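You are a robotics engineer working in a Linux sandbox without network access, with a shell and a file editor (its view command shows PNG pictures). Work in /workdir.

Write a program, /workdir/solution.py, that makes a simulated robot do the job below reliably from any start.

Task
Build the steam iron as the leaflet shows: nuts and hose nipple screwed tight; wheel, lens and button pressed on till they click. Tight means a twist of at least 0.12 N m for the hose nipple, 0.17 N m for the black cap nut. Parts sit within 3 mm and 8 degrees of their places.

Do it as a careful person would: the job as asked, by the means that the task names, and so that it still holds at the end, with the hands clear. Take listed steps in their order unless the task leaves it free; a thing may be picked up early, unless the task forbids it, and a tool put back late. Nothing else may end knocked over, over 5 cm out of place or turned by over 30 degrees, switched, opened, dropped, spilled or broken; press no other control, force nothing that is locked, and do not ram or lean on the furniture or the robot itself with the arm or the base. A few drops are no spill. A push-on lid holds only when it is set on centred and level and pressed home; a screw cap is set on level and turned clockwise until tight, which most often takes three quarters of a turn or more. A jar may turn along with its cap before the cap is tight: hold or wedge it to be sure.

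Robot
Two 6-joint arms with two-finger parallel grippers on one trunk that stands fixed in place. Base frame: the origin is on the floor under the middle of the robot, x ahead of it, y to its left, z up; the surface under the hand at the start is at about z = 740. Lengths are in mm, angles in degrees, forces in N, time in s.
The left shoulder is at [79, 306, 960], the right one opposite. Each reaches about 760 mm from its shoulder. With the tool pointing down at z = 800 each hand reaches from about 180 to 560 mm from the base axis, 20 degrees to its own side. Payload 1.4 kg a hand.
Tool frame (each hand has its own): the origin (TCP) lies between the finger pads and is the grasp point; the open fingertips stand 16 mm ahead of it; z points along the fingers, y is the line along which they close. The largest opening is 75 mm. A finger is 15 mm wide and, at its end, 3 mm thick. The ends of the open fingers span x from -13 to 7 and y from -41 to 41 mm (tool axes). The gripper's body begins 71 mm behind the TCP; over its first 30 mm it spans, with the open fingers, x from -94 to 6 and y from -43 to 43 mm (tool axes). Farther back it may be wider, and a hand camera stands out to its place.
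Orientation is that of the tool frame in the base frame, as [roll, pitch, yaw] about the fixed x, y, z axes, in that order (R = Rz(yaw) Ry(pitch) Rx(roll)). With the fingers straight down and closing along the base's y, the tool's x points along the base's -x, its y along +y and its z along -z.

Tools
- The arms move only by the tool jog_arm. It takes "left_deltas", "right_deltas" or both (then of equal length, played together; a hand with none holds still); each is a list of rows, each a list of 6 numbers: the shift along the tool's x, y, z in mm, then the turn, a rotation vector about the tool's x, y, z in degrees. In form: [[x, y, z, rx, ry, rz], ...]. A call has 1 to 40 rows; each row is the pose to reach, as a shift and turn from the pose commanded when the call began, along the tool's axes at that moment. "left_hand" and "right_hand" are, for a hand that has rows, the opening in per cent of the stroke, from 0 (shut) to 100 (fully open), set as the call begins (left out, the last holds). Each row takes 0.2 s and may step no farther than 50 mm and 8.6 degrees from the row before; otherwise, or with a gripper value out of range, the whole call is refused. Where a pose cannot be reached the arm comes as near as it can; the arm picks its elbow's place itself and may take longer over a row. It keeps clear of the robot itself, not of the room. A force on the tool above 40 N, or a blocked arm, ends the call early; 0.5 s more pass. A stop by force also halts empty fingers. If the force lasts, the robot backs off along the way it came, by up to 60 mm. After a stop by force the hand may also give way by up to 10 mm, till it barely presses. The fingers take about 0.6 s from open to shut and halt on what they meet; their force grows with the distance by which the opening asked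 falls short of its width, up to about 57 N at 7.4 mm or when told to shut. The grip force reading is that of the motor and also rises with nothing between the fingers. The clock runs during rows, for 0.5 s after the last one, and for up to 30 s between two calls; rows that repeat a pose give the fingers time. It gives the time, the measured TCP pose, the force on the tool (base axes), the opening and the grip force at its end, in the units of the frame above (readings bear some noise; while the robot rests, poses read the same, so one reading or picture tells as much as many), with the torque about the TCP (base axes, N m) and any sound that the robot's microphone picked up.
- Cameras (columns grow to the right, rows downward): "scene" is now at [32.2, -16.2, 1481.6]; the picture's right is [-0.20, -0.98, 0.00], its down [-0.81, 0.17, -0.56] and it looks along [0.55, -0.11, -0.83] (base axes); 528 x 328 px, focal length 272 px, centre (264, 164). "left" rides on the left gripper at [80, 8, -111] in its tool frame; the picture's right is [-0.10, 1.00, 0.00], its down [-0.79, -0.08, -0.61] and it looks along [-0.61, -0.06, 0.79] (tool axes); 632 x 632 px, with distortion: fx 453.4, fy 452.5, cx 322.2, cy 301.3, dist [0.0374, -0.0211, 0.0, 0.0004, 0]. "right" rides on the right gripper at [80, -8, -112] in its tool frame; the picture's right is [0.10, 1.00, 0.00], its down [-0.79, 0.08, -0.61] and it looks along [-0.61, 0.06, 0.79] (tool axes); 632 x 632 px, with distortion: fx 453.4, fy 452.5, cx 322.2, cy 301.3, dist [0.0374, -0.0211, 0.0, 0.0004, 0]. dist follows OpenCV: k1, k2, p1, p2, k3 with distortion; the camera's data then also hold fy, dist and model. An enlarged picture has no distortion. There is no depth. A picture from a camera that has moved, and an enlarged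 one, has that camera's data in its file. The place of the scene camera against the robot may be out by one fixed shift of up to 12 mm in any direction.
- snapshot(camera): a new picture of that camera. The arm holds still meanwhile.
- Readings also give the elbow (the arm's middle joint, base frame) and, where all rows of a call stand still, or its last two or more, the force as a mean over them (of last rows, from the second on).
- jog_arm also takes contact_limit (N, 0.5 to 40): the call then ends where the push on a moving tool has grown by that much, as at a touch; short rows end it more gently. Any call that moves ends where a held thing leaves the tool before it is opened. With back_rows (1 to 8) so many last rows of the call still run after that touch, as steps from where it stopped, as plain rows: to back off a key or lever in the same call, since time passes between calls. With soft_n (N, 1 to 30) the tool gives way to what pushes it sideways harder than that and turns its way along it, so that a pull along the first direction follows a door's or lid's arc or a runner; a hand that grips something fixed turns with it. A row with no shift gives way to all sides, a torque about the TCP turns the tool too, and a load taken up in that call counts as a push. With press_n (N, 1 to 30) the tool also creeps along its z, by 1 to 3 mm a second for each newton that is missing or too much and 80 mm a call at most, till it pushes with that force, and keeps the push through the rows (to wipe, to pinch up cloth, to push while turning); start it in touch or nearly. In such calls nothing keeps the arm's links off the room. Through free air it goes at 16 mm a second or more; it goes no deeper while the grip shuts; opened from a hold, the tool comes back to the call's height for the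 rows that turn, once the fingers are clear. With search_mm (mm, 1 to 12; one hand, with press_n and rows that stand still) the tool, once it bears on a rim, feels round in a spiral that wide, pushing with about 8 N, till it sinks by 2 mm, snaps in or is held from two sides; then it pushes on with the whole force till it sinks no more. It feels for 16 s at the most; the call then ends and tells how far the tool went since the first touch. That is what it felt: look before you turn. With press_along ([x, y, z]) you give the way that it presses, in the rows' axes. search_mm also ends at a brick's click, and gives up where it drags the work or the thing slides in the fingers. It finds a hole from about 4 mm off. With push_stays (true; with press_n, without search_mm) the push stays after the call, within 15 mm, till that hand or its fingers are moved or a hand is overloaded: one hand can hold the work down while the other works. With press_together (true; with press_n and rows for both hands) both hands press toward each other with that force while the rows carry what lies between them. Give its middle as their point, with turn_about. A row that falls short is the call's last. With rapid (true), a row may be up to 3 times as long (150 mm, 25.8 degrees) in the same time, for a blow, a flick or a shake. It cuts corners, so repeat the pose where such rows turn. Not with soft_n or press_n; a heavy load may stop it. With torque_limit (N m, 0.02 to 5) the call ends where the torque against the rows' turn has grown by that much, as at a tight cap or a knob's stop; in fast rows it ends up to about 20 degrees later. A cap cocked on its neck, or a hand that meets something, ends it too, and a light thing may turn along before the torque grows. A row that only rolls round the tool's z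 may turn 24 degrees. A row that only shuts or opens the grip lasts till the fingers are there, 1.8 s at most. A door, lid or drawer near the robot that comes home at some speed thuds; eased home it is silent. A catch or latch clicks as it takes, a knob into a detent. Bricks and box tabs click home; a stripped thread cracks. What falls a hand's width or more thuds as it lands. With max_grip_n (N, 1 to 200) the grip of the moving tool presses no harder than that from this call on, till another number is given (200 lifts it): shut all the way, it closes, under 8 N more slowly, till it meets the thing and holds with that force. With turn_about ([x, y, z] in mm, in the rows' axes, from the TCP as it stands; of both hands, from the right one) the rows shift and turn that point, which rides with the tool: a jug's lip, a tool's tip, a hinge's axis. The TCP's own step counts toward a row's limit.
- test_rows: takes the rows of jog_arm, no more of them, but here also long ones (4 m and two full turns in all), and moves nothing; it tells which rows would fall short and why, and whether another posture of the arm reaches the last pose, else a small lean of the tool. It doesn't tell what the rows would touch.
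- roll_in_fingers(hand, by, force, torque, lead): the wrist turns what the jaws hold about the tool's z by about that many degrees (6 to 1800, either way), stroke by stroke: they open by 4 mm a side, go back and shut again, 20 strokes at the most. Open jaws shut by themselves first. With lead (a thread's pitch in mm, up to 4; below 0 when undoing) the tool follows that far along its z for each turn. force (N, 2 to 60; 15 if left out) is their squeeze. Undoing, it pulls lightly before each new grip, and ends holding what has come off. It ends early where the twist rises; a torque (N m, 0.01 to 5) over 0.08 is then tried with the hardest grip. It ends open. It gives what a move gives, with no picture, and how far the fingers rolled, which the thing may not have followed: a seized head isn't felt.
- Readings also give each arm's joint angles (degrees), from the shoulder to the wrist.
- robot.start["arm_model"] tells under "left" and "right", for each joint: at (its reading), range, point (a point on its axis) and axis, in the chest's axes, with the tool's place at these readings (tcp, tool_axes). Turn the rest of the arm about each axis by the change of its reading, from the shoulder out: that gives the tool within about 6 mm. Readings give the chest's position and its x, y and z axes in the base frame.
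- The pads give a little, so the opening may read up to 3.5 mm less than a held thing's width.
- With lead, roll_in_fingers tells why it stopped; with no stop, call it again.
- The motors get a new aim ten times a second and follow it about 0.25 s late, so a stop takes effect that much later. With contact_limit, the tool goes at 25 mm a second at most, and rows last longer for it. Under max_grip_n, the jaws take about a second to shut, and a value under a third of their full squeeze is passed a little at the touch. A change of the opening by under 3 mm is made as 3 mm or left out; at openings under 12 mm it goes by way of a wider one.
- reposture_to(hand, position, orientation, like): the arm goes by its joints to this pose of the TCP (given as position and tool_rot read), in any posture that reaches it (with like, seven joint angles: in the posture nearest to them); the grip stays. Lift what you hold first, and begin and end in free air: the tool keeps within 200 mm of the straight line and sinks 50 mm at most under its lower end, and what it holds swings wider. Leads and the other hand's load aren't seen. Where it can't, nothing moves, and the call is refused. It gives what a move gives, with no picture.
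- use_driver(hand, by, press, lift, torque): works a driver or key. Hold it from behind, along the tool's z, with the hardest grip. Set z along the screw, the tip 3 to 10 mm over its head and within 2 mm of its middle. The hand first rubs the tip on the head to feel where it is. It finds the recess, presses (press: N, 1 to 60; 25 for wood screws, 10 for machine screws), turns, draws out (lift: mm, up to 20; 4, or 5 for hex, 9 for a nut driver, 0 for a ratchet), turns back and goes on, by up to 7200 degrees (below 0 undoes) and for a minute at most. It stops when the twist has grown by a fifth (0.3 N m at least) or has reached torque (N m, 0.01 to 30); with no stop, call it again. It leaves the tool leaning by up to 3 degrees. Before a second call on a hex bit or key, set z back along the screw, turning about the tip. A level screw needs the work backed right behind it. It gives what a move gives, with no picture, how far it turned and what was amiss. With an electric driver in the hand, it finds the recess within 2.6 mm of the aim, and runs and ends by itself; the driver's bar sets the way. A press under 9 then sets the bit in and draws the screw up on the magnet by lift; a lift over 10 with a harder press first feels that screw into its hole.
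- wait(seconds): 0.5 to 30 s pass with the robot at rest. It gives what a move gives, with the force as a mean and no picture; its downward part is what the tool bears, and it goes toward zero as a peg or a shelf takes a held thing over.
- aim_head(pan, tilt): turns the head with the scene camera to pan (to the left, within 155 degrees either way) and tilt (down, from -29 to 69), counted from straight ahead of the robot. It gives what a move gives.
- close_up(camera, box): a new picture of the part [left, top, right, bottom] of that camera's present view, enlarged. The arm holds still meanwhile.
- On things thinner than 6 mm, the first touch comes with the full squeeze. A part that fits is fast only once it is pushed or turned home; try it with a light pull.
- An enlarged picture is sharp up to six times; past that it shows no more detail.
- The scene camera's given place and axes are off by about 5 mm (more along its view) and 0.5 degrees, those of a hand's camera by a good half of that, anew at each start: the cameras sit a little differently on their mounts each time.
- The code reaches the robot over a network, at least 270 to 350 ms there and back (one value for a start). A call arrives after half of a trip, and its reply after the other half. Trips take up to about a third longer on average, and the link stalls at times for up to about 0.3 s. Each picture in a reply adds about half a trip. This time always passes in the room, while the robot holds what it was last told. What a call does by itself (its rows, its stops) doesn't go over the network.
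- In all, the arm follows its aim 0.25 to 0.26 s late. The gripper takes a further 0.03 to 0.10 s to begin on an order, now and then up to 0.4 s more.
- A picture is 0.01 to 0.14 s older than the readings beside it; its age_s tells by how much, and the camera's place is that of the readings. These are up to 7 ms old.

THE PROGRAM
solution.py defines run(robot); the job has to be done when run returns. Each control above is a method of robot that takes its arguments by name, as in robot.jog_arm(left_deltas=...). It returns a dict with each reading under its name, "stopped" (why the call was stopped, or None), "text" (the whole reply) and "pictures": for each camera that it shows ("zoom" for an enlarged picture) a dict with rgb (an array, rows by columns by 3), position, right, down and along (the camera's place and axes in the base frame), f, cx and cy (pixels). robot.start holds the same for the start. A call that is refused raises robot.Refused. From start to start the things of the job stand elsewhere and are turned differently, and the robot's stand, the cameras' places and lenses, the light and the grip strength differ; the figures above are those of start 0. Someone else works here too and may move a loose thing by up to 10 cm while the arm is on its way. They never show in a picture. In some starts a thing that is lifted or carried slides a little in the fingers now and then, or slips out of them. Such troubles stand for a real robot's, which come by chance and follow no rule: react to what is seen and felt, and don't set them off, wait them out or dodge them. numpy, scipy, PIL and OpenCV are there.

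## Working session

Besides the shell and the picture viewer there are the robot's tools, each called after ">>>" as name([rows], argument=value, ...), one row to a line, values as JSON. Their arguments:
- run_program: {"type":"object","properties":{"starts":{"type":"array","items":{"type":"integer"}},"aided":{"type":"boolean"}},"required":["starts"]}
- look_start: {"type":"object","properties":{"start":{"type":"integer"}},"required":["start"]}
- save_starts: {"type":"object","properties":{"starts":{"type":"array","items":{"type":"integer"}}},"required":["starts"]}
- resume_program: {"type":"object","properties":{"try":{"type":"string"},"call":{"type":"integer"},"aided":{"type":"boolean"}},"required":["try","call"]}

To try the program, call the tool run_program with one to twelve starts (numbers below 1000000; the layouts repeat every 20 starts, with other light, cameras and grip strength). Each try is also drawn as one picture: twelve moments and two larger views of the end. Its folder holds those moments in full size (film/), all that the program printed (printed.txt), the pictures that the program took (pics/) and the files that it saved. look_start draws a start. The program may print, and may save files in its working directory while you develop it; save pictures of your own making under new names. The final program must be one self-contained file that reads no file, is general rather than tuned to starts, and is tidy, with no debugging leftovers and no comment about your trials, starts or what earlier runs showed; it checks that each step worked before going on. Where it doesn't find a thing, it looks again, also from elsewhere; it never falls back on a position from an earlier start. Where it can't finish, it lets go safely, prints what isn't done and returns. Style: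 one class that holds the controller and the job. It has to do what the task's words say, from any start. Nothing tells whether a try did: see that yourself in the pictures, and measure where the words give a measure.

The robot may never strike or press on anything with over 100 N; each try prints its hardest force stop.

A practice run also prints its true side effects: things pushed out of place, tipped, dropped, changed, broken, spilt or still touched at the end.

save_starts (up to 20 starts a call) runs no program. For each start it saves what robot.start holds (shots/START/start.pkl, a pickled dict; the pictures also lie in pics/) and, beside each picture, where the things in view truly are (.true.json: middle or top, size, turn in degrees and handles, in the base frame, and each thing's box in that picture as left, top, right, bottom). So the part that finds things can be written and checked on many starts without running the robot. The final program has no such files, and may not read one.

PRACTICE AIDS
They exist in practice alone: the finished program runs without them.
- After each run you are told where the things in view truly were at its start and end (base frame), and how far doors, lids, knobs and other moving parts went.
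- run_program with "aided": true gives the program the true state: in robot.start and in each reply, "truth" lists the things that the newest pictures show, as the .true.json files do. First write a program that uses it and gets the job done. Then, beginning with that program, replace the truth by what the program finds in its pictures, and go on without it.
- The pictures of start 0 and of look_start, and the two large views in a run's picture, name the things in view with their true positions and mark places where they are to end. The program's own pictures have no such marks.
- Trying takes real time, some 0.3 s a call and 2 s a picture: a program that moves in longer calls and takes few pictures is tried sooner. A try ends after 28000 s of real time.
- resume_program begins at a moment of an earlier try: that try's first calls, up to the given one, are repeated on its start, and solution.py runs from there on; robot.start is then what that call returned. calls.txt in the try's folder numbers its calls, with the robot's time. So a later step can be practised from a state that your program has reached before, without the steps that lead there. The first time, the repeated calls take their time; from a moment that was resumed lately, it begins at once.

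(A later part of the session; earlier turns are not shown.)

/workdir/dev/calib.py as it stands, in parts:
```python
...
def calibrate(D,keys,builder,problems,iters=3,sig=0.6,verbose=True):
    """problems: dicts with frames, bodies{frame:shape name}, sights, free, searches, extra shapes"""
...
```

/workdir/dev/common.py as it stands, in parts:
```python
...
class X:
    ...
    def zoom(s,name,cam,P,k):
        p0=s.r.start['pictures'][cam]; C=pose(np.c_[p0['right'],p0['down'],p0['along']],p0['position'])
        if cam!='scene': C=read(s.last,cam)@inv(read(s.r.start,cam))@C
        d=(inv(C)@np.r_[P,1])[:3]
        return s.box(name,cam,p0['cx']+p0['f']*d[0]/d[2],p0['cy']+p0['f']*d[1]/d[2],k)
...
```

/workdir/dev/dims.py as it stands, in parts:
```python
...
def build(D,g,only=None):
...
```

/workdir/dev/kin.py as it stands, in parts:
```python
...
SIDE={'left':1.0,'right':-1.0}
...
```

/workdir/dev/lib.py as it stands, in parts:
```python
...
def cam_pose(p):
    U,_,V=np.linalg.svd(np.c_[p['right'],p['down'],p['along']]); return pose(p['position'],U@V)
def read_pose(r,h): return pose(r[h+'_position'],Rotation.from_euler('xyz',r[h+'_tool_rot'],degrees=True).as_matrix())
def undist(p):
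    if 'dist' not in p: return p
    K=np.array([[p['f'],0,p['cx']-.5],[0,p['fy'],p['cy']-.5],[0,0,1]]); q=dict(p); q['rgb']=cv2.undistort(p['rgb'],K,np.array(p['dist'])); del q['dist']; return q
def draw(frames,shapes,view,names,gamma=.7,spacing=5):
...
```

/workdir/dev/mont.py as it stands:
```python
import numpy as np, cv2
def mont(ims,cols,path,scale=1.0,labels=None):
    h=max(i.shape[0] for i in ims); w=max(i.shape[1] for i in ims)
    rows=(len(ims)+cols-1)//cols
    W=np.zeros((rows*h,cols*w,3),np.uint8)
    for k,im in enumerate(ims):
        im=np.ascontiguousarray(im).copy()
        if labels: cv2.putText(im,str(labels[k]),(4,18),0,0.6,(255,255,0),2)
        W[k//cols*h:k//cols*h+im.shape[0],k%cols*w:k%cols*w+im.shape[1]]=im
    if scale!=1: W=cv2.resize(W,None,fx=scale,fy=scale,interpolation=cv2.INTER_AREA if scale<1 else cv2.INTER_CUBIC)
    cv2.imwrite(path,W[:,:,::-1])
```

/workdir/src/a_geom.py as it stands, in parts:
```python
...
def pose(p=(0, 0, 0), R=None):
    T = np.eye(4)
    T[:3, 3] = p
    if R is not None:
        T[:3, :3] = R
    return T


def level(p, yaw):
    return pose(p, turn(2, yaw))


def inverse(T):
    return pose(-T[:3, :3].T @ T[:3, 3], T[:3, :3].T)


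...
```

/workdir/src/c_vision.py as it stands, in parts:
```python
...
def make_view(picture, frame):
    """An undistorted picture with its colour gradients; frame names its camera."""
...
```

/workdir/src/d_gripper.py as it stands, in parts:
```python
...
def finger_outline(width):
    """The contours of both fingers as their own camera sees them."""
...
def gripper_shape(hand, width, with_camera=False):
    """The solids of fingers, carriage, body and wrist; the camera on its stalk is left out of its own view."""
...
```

View /tmp/a.png

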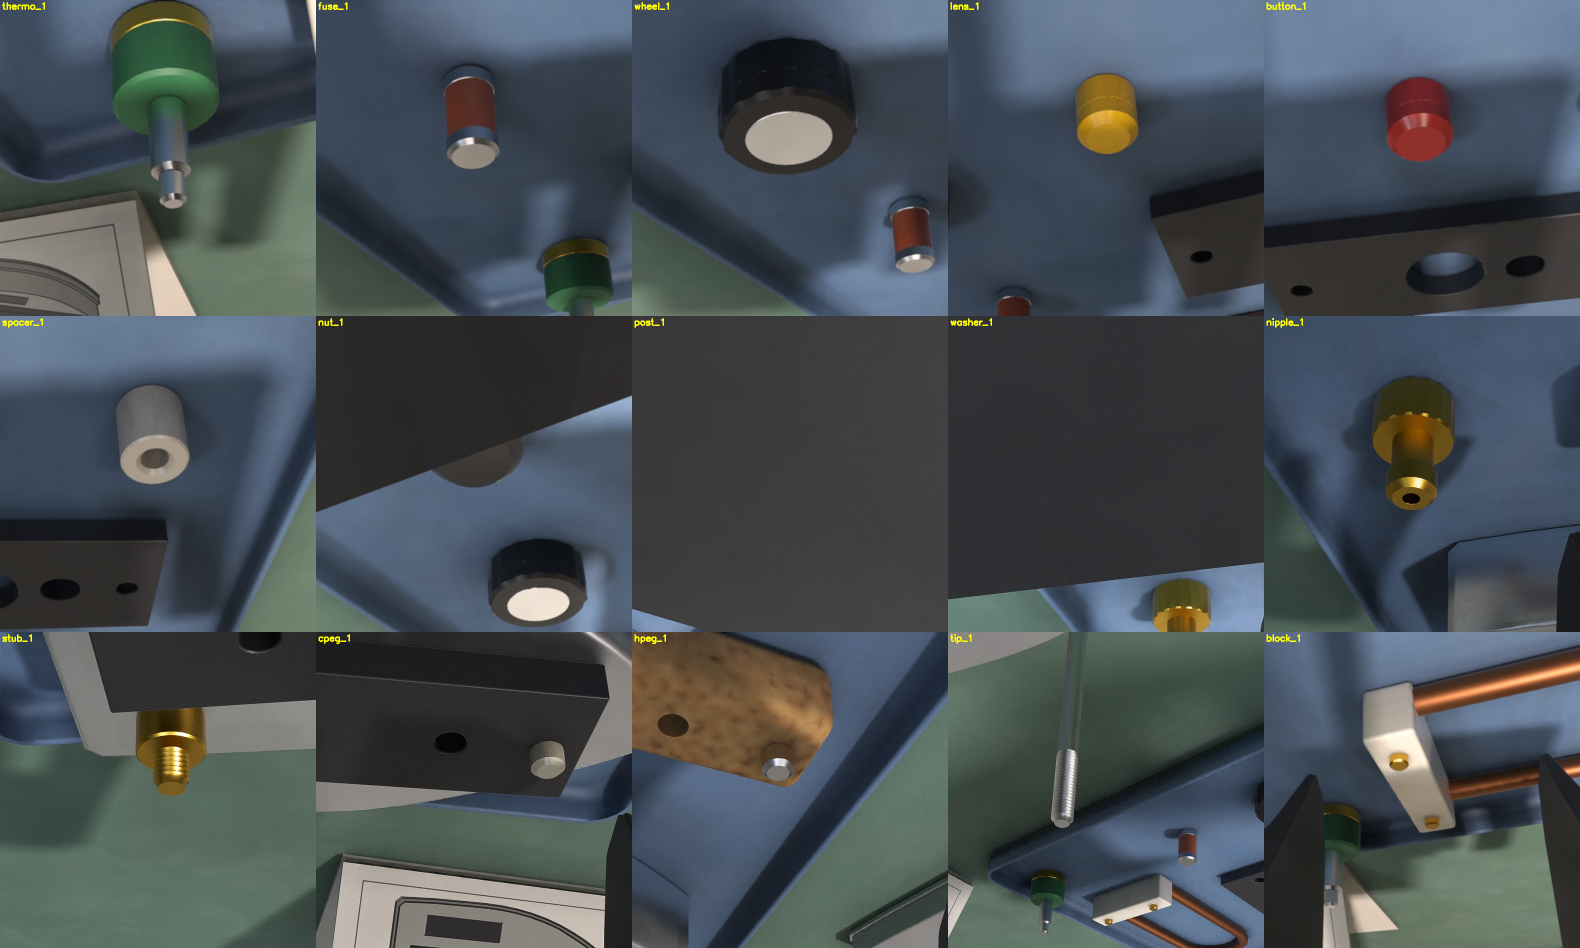

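View /tmp/b.png

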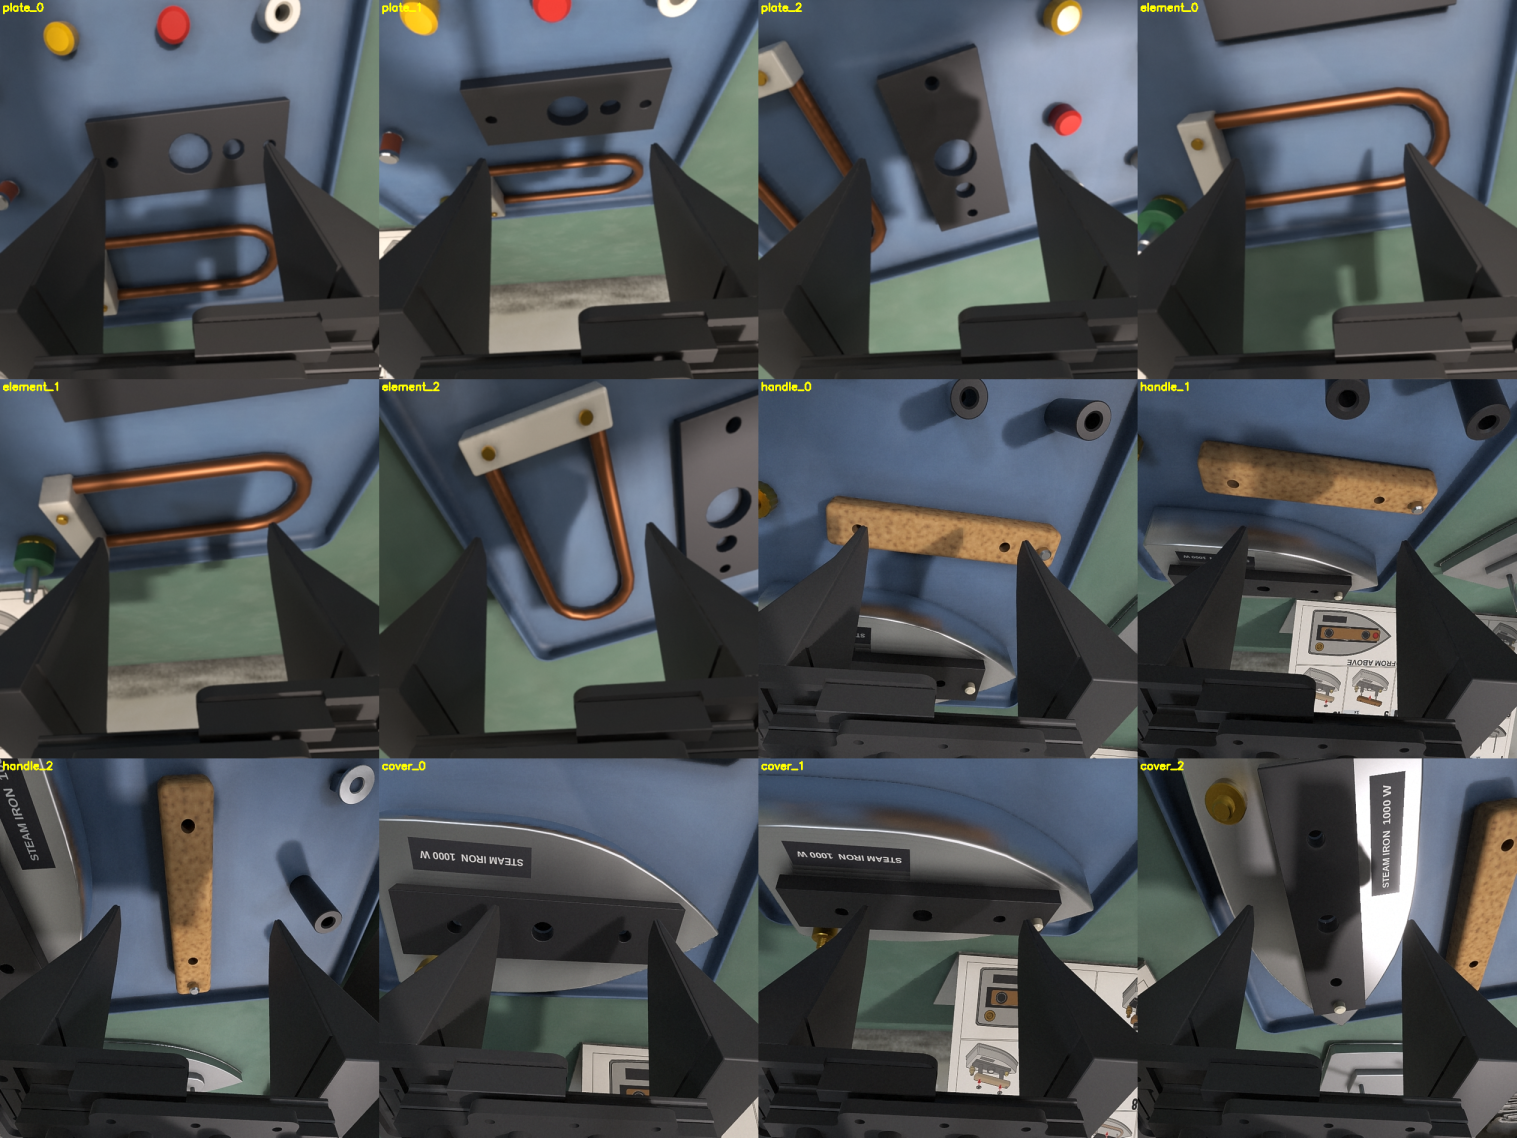

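```bash
cd /workdir/dev && python3 -c "
from lib import *
fs=sorted(glob.glob('../runs/002_start7/pics/*zoom.png')+glob.glob('../runs/003_start7/pics/06*.png'))
ims=[cv2.imread(f)[:,:,::-1] for f in fs]
mont(ims,3,'/tmp/a.png',0.9,[f[-20:] for f in fs])
"; cat ../runs/002_start7/printed.txt | head -80
```

```text
dict_keys(['stopped', 'text', 'clock', 'left_position', 'left_tool_rot', 'left_ft_force', 'left_ft_torque', 'left_gripper_width', 'left_gripper_force', 'left_joint angles', 'left_elbow', 'right_position', 'right_tool_rot', 'right_ft_force', 'right_ft_torque', 'right_gripper_width', 'right_gripper_force', 'right_joint angles', 'right_elbow', 'chest position', 'chest axes', 'head pan, tilt', 'truth', 'pictures', 'arm_model'])
[{'name': 'soleplate', 'centre': [518.0, 86.0, 811.0], 'size': [210.0, 112.0, 142.0], 'yaw': -96.0, 'tilt': 0, 'foot_top_z': [740.0, 881.0]}, {'name': 'heating element', 'centre': [555.0, 468.0, 755.0], 'size': [149.0, 67.0, 25.0], 'yaw': -90.0, 'tilt': 0, 'foot_top_z': [742.0, 767.0]}, {'name': 'pressure plate', 'centre': [463.0, 479.0, 748.0], 'size': [115.0, 52.0, 8.0], 'yaw': -90.0, 'tilt': 0, 'foot_top_z': [744.0, 752.0]}, {'name': 'thermal fuse', 'centre': [475.0, 361.0, 754.0], 'size': [12.0, 12.0, 21.0], 'yaw': -90.0, 'tilt': 0, 'foot_top_z': [744.0, 765.0]}, {'name': 'steel cover', 'centre': [574.0, -211.0, 771.0], 'size': [202.0, 106.0, 55.0], 'yaw': -90.0, 'tilt': 0, 'foot_top_z': [744.0, 798.0]}, {'name': 'cork handle', 'centre': [464.0, -185.0, 758.0], 'size': [153.0, 28.0, 28.0], 'yaw': -90.0, 'tilt': 0, 'foot_top_z': [744.0, 772.0]}, {'name': 'white spacer', 'centre': [395.0, 526.0, 752.0], 'size': [16.0, 15.0, 16.0], 'yaw': -90.0, 'tilt': 0, 'foot_top_z': [744.0, 760.0]}, {'name': 'handle post', 'centre': [385.0, -129.0, 766.0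], 'size': [17.0, 16.0, 45.0], 'yaw': -90.0, 'tilt': 0, 'foot_top_z': [744.0, 789.0]}, {'name': 'washer', 'centre': [371.0, -254.0, 753.0], 'size': [19.0, 18.0, 3.0], 'yaw': -90.0, 'tilt': 0, 'foot_top_z': [752.0, 755.0]}, {'name': 'white spacer', 'centre': [340.0, 526.0, 752.0], 'size': [16.0, 15.0, 16.0], 'yaw': -90.0, 'tilt': 0, 'foot_top_z': [744.0, 760.0]}, {'name': 'handle post', 'centre': [384.0, -189.0, 766.0], 'size': [17.0, 16.0, 45.0], 'yaw': -90.0, 'tilt': 0, 'foot_top_z': [744.0, 789.0]}, {'name': 'washer', 'centre': [371.0, -306.0, 753.0], 'size': [19.0, 18.0, 3.0], 'yaw': -90.0, 'tilt': 0, 'foot_top_z': [752.0, 755.0]}, {'name': 'black cap nut', 'centre': [337.0, 451.0, 753.0], 'size': [23.0, 23.0, 18.0], 'yaw': 90.0, 'tilt': 0, 'foot_top_z': [744.0, 762.0]}, {'name': 'black cap nut', 'centre': [337.0, 376.0, 753.0], 'size': [23.0, 23.0, 18.0], 'yaw': 90.0, 'tilt': 0, 'foot_top_z': [744.0, 762.0]}, {'name': 'thermostat wheel', 'centre': [405.0, 356.0, 751.0], 'size': [32.0, 32.0, 14.0], 'yaw': 90.0, 'tilt': 0, 'foot_top_z': [744.0, 758.0]}, {'name': 'yellow lamp lens', 'centre': [395.0, 421.0, 750.0], 'size': [14.0, 14.0, 13.0], 'yaw': 90.0, 'tilt': 0, 'foot_top_z': [744.0, 757.0]}]
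leaf_all (328, 528, 3) {'position': array([  33.6,    5.4, 1481.6]), 'right': array([ 0.0681, -0.9977,  0.    ]), 'down': array([-0.8267, -0.0565, -0.5598]), 'along': array([ 0.5585,  0.0381, -0.8286]), 'f': 837.2, 'cx': 251.9, 'cy': 428.1, 'age_s': 0.017}
3.45 times; it has an f, cx and cy of its own
leaf_a (328, 528, 3) {'position': array([  33.6,    5.4, 1481.6]), 'right': array([ 0.0682, -0.9977,  0.    ]), 'down': array([-0.8267, -0.0565, -0.5598]), 'along': array([ 0.5585,  0.0382, -0.8286]), 'f': 1767.4, 'cx': 475.4, 'cy': 794.5, 'age_s': 0.04}
7.29 times; it has an f, cx and cy of its own
leaf_b (328, 528, 3) {'position': array([  33.6,    5.4, 1481.6]), 'right': array([ 0.0682, -0.9977,  0.    ]), 'down': array([-0.8267, -0.0565, -0.5598]), 'along': array([ 0.5585,  0.0382, -0.8286]), 'f': 1767.4, 'cx': 56.3, 'cy': 794.5, 'age_s': 0.046}
7.29 times; it has an f, cx and cy of its own
leaf_c (328, 528, 3) {'position': array([  33.6,    5.4, 1481.6]), 'right': array([ 0.0682, -0.9977,  0.    ]), 'down': array([-0.8267, -0.0565, -0.5598]), 'along': array([ 0.5585,  0.0382, -0.8286]), 'f': 1692.2, 'cx': 466.4, 'cy': 551.3, 'age_s': 0.039}
6.98 times; it has an f, cx and cy of its own
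leaf_d (328, 528, 3) {'position': array([  33.6,    5.4, 1481.6]), 'right': array([ 0.0682, -0.9977,  0.    ]), 'down': array([-0.8267, -0.0565, -0.5598]), 'along': array([ 0.5585,  0.0382, -0.8286]), 'f': 1692.2, 'cx': 65.1, 'cy': 551.3, 'age_s': 0.032}
6.98 times; it has an f, cx and cy of its own
sole (328, 528, 3) {'position': array([  33.6,    5.4, 1481.6]), 'right': array([ 0.0682, -0.9977,  0.    ]), 'down': array([-0.8267, -0.0565, -0.5598]), 'along': array([ 0.5585,  0.0382, -0.8286]), 'f': 1325.6, 'cx': 285.9, 'cy': 213.2, 'age_s': 0.019}
5.47 times; it has an f, cx and cy of its own
trayr (328, 528, 3) {'position': array([  33.6,    5.4, 1481.6]), 'right': array([ 0.0682, -0.9977,  0.    ]), 'down': array([-0.8267, -0.0565, -0.5598]), 'along': array([ 0.5585,  0.0382, -0.8286]), 'f': 883.7, 'cx': -13.0, 'cy': 105.7, 'age_s': 0.039}
3.64 times; it has an f, cx and cy of its own
```

View /tmp/a.png

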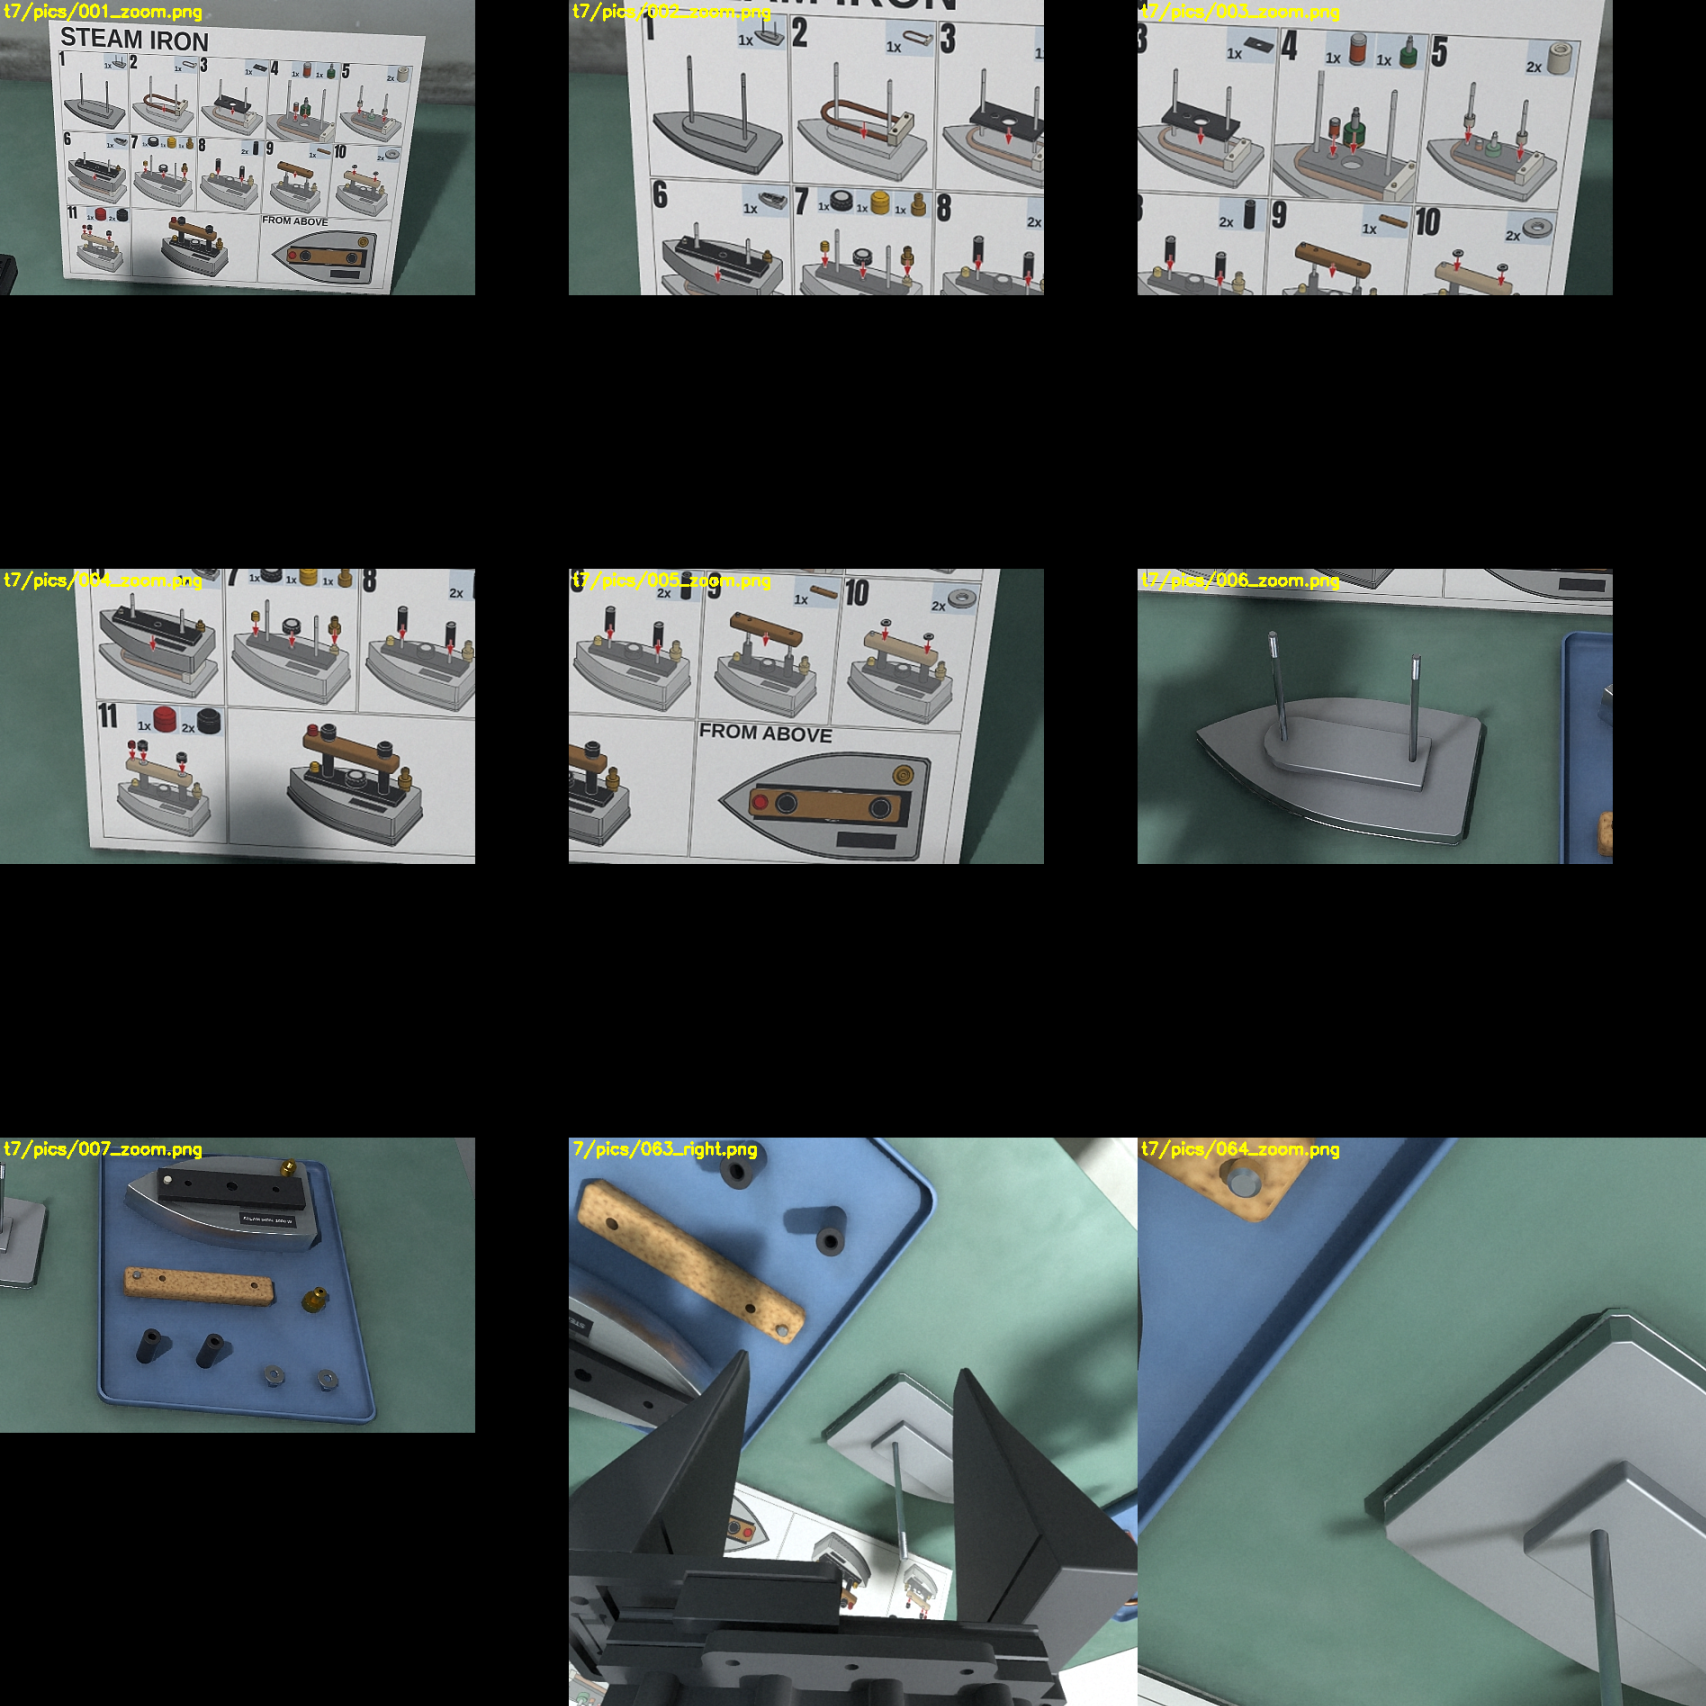

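```bash
cd /workdir/dev && cat > cal_parts.py <<'EOF'
from calib import *
import dims
D=pickle.load(open('D.pkl','rb'))
def mount(s,h):
    p=undist(s['pictures'][h]); C=inverse(read_pose(s,h))@cam_pose(p); v=make_view(p,'cam')
    fr,su,_=fit({'f':(None,np.eye(4)),'cam':(None,C)},{'f':finger_outline(75)},[(v,'f')],{'cam':[3]*3+[.005]*3},[(v,['f'],40,(0,))])
    return C,fr['cam'][1]
def mount2(p,h):
    C=inverse(read_pose(p['read'],h))@cam_pose(p); v=make_view(p,'cam')
    fr,su,_=fit({'f':(None,np.eye(4)),'cam':(None,C)},{'f':finger_outline(75)},[(v,'f')],{'cam':[3]*3+[.005]*3},[(v,['f'],40,(0,))])
    return C,fr['cam'][1]
def B(x,y,z,a,off=0): return level((x,y,z),np.radians(a))@pose((off,0,0))
PARTS=dict(plate=(B(367,338,744,-82),['plate'],['plate']),element=(B(459,340,742.5,-82,-1),['element','block'],['element','term']),
 handle=(B(334,-241,744,-84,12),['handle','hpeg'],['handle','hpeg']),cover=(B(446,-254,744,-84,14),['cover','stub','cpeg'],['cover_x','cover_y','cover_z','strip','peg','stub','label']),
 thermostat=(B(501,235,744,0),['thermo'],['thermostat']),fuse=(B(394,224,744,0),['fuse'],['fuse']),wheel=(B(326,209,744,0),['wheel'],['wheel']),lens=(B(307,272,744,0),['lens'],['lens']),
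 button=(B(299,326,744,0),['button'],['button']),spacer=(B(293,376,744,0),['spacer'],['spacer']),nut=(B(255,220,744,0),['nut'],['nut']),post=(B(248,-194,744,0),['post'],['post']),washer=(B(255,-372,752,0),['washer'],['washer']),nipple=(B(342,-362,744,0),['nipple'],['nipple']))
PICS={r:pickle.load(open(f'/workdir/runs/006_start{r}/data.pkl','rb')) for r in (1,21,41)}
M={(r,h):mount2(PICS[r][f'fing_{h}_75'],h) for r in PICS for h in SIDE}
def problems(name):
    T0,keys,_=PARTS[name]; P=[]; big=name in('plate','element','handle','cover')
    for r,pics in PICS.items():
        for k,p in pics.items():
            if k.split('_')[0] in keys:
                if k in('nut_1','post_1','washer_1'): continue
                h=p['cam']; v=make_view(p,'cam'); T=cam_pose(p)@inverse(M[r,h][0]); z=p['f']/453
                P.append(dict(name=(r,k),h=h,frames={'b':(None,T0),'tool':(None,T),'cam':('tool',M[r,h][1])},bodies={'b':name},extra={'tool':gripper_shape(h,75)},sights=[(v,'b')],free={'tool':[8]*3+[.05]*3},searches=[(v,['b'],60*z,np.radians([-8,-4,0,4,8]) if big else np.radians([-4,0,4]))]))
    return P
if __name__=='__main__':
  out=[]
  for name in sys.argv[1:]:
    print('==',name); P=problems(name)
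    calibrate(D,PARTS[name][2],lambda D:dims.build(D,globals(),[name]),P,5,0.6)
    out+=[(draw(p['fitted'],p['shapes'],p['sights'][0][0],['b']),str(p['name'])) for p in P if p['name'][0]==(21 if len(sys.argv)>3 else p['name'][0])]
  mont([o[0] for o in out][:12],4,'/tmp/a.png',0.75,[o[1] for o in out])
  pickle.dump(D,open('D2.pkl','wb'))
EOF
time python3 cal_parts.py plate element handle
```

```text
== plate
it 0 support 0.807 max step 0.34
it 1 support 0.815 max step 0.18
it 2 support 0.815 max step 0.02
it 3 support 0.816 max step 0.07
it 4 support 0.815 max step 0.01
[0.84 0.85 0.78 0.84 0.82 0.8  0.71 0.81 0.85 0.84 0.8  0.83]
plate [57.34, 25.82, 7.37, 3.52, 6.47, -25.92, 12.93] +- [0.04, 0.03, 0.04, 0.02, 0.03, 0.04, 0.02]
== element
it 0 support 0.691 max step 0.52
it 1 support 0.722 max step 0.35
it 2 support 0.735 max step 0.12
it 3 support 0.738 max step 0.44
it 4 support 0.739 max step 0.38
[0.82 0.77 0.77 0.71 0.79 0.79 0.79 0.74 0.74 0.68 0.77 0.76 0.82 0.78 0.77 0.72 0.34 0.75]
element [-42.12, 27.58, 4.41, 3.42, 59.9, 75.92, 33.11, 18.85] +- [0.49, 0.13, 0.02, 0.05, 0.31, 0.34, 0.16, 0.1]
term [67.96, 22.13, 2.85, 22.15] +- [0.33, 0.11, 0.02, 0.12]
== handle
it 0 support 0.611 max step 0.72
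it 1 support 0.626 max step 0.72
it 2 support 0.63 max step 1.0
it 3 support 0.651 max step 0.48
it 4 support 0.679 max step 0.47
[0.77 0.68 0.78 0.74 0.64 0.56 0.73 0.67 0.73 0.72 0.6  0.49 0.75 0.7  0.74 0.73 0.65 0.56]
handle [-85.38, 66.45, 13.6, 22.61, 3.57, 3.51] +- [0.07, 0.07, 0.02, 0.07, 0.02, 0.06]
hpeg [-70.88, 4.02, 25.74, 27.62, 3.62] +- [0.06, 0.03, 0.11, 0.09, 0.04]
real	0m11.439s
user	0m13.699s
sys	0m0.889s
```

View /tmp/a.png

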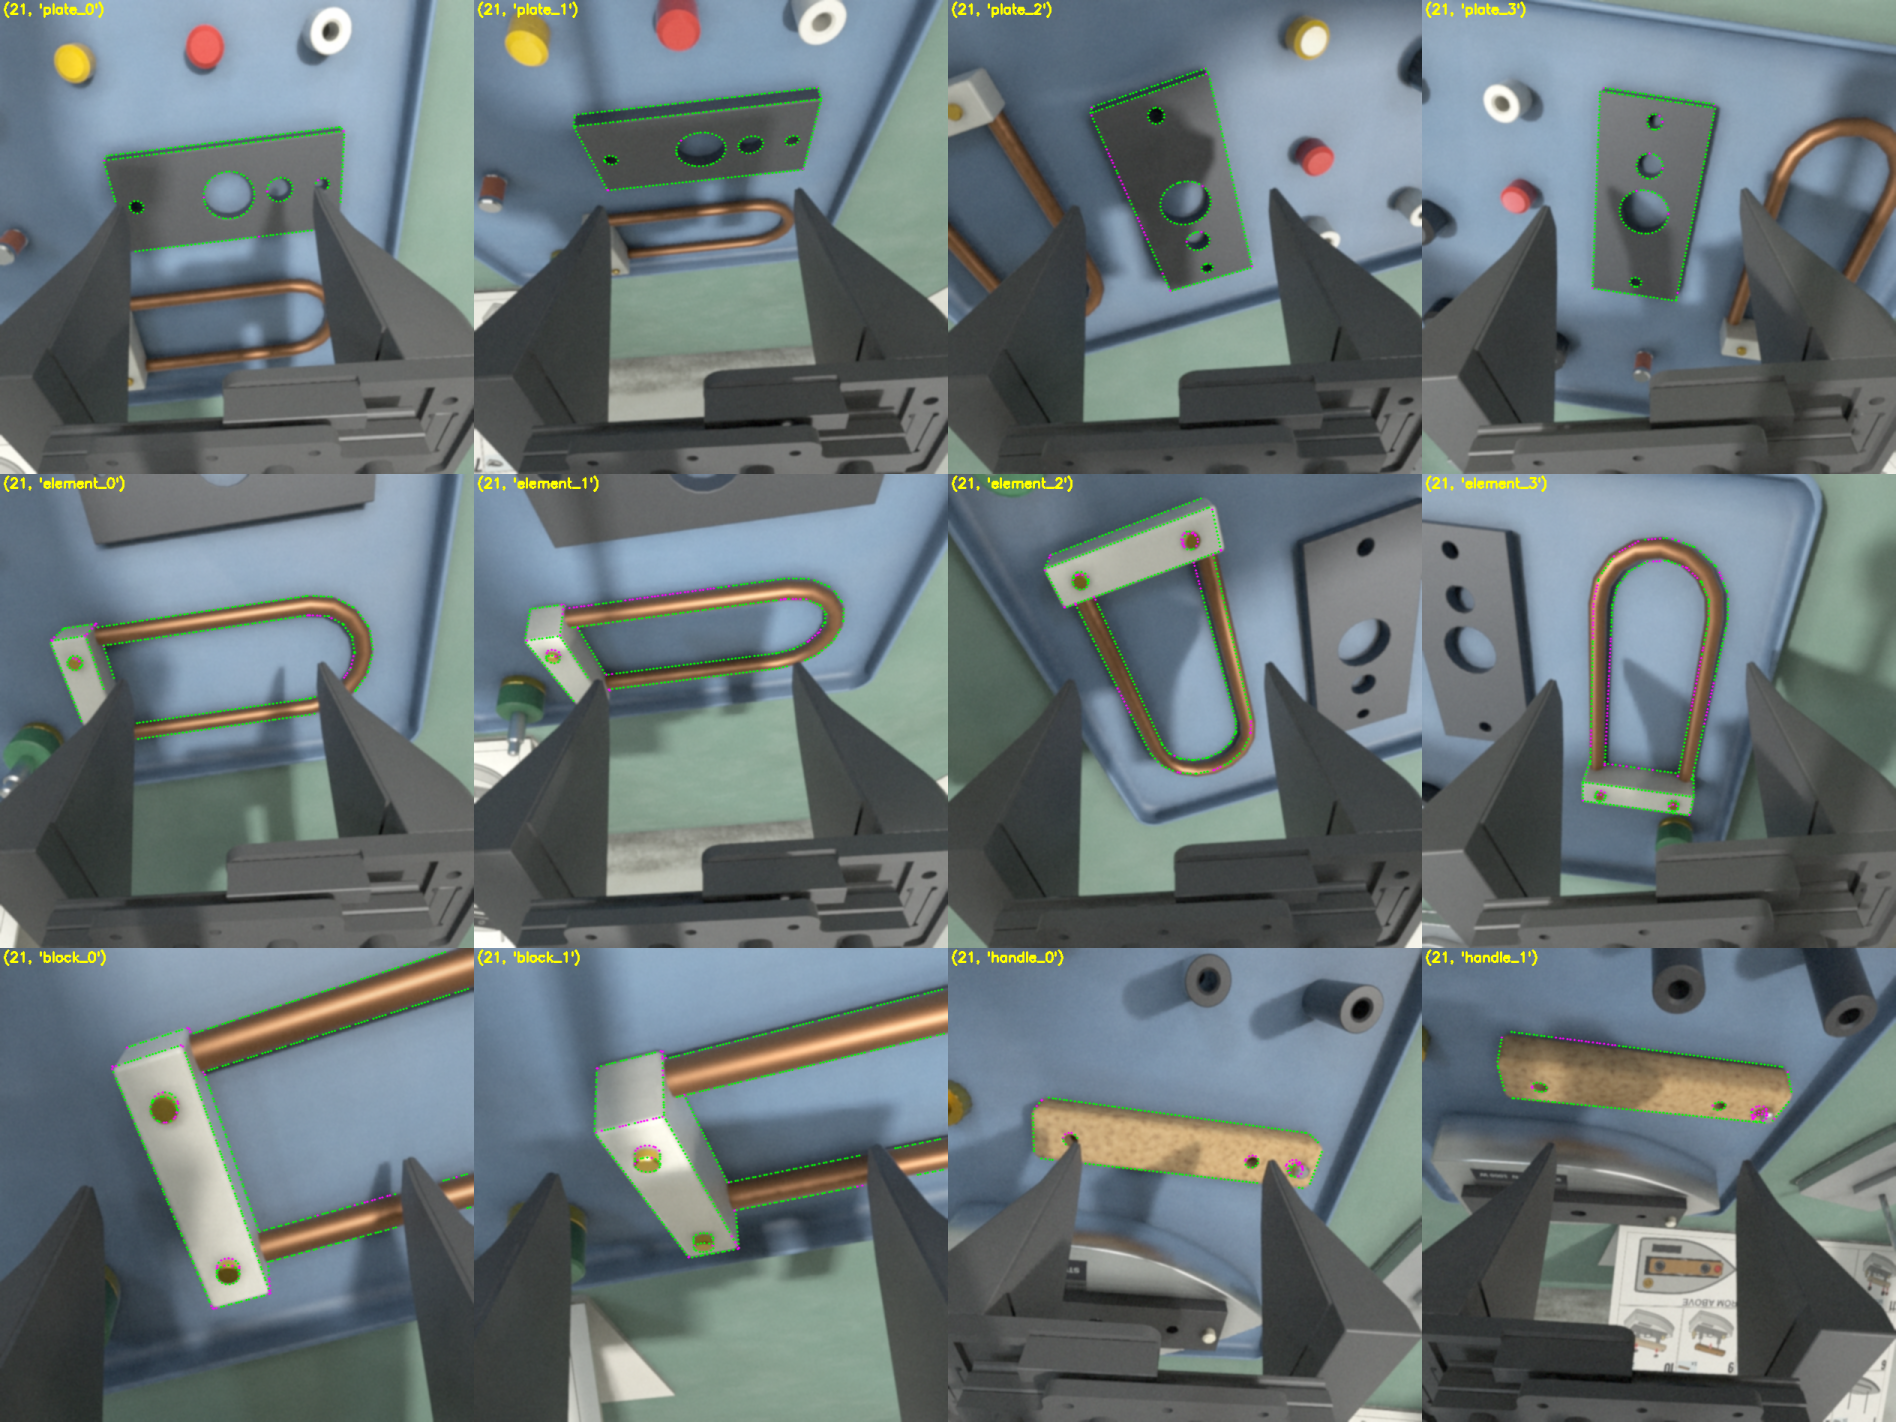

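```bash
cd /workdir/dev && cp D2.pkl D.pkl && cat > /tmp/t.py <<'EOF'
import sys; sys.path.insert(0,'/workdir/dev')
from cal_parts import *
for z in (4.5,6,7.5):
  for r in (4,):
    E=copy.deepcopy(D); E['element'][3]=z; E['element'][2]=r; E['element'][7]=20; E['term'][3]=22.5
    P=problems('element'); P=[p for p in P if p['name']!=(41,'block_0')]
    calibrate(E,['element','term'],lambda D:dims.build(D,globals(),['element']),P,6,0.6)
    if z==6: mont([draw(p['fitted'],p['shapes'],p['sights'][0][0],['b']) for p in P[:6]],3,'/tmp/a.png')
for x in (-70,-68.5):
    E=copy.deepcopy(D); E['hpeg']=[x,4.5,26.5,28,3.3]; E['handle']=[-84,68,14,22,3.55,3.5]
    P=problems('handle')
    calibrate(E,['handle','hpeg'],lambda D:dims.build(D,globals(),['handle']),P,6,0.6)
mont([draw(p['fitted'],p['shapes'],p['sights'][0][0],['b']) for p in P[:6]],3,'/tmp/b.png')
EOF
python3 /tmp/t.py | grep -v '^it'
```

```text
[0.81 0.77 0.8  0.81 0.81 0.78 0.79 0.72 0.77 0.74 0.79 0.76 0.82 0.78 0.81 0.77 0.29]
element [-42.03, 27.91, 4.32, 3.43, 59.91, 75.9, 33.34, 18.57] +- [0.49, 0.13, 0.02, 0.05, 0.31, 0.34, 0.16, 0.1]
term [67.96, 22.34, 2.83, 21.84] +- [0.33, 0.11, 0.02, 0.12]
[0.81 0.77 0.8  0.81 0.81 0.4  0.8  0.72 0.77 0.75 0.8  0.76 0.82 0.78 0.81 0.77 0.29]
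element [-42.02, 27.92, 4.32, 3.49, 59.9, 75.91, 33.32, 18.52] +- [0.49, 0.13, 0.02, 0.06, 0.31, 0.34, 0.16, 0.1]
term [67.98, 22.36, 2.82, 21.79] +- [0.33, 0.11, 0.02, 0.12]
[0.81 0.77 0.79 0.75 0.8  0.58 0.8  0.71 0.77 0.75 0.78 0.72 0.82 0.77 0.81 0.77 0.33]
element [-42.14, 28.01, 4.32, 3.56, 59.94, 75.96, 33.42, 18.65] +- [0.49, 0.13, 0.02, 0.05, 0.31, 0.34, 0.16, 0.1]
term [68.0, 22.45, 2.94, 21.14] +- [0.33, 0.11, 0.02, 0.12]
[0.79 0.71 0.78 0.74 0.61 0.58 0.74 0.69 0.74 0.72 0.56 0.56 0.76 0.7  0.78 0.74 0.59 0.59]
handle [-85.29, 67.33, 13.86, 23.44, 3.53, 5.07] +- [0.07, 0.07, 0.02, 0.08, 0.02, 0.07]
hpeg [-70.62, 4.37, 25.67, 29.71, 3.57] +- [0.06, 0.04, 0.11, 0.1, 0.04]
[0.81 0.72 0.77 0.74 0.56 0.56 0.76 0.71 0.73 0.72 0.58 0.55 0.8  0.71 0.76 0.74 0.57 0.58]
handle [-85.34, 67.3, 13.86, 23.3, 3.53, 5.04] +- [0.07, 0.07, 0.02, 0.08, 0.02, 0.07]
hpeg [-69.1, 4.2, 26.34, 30.0, 3.02] +- [0.06, 0.04, 0.12, 0.1, 0.04]
```

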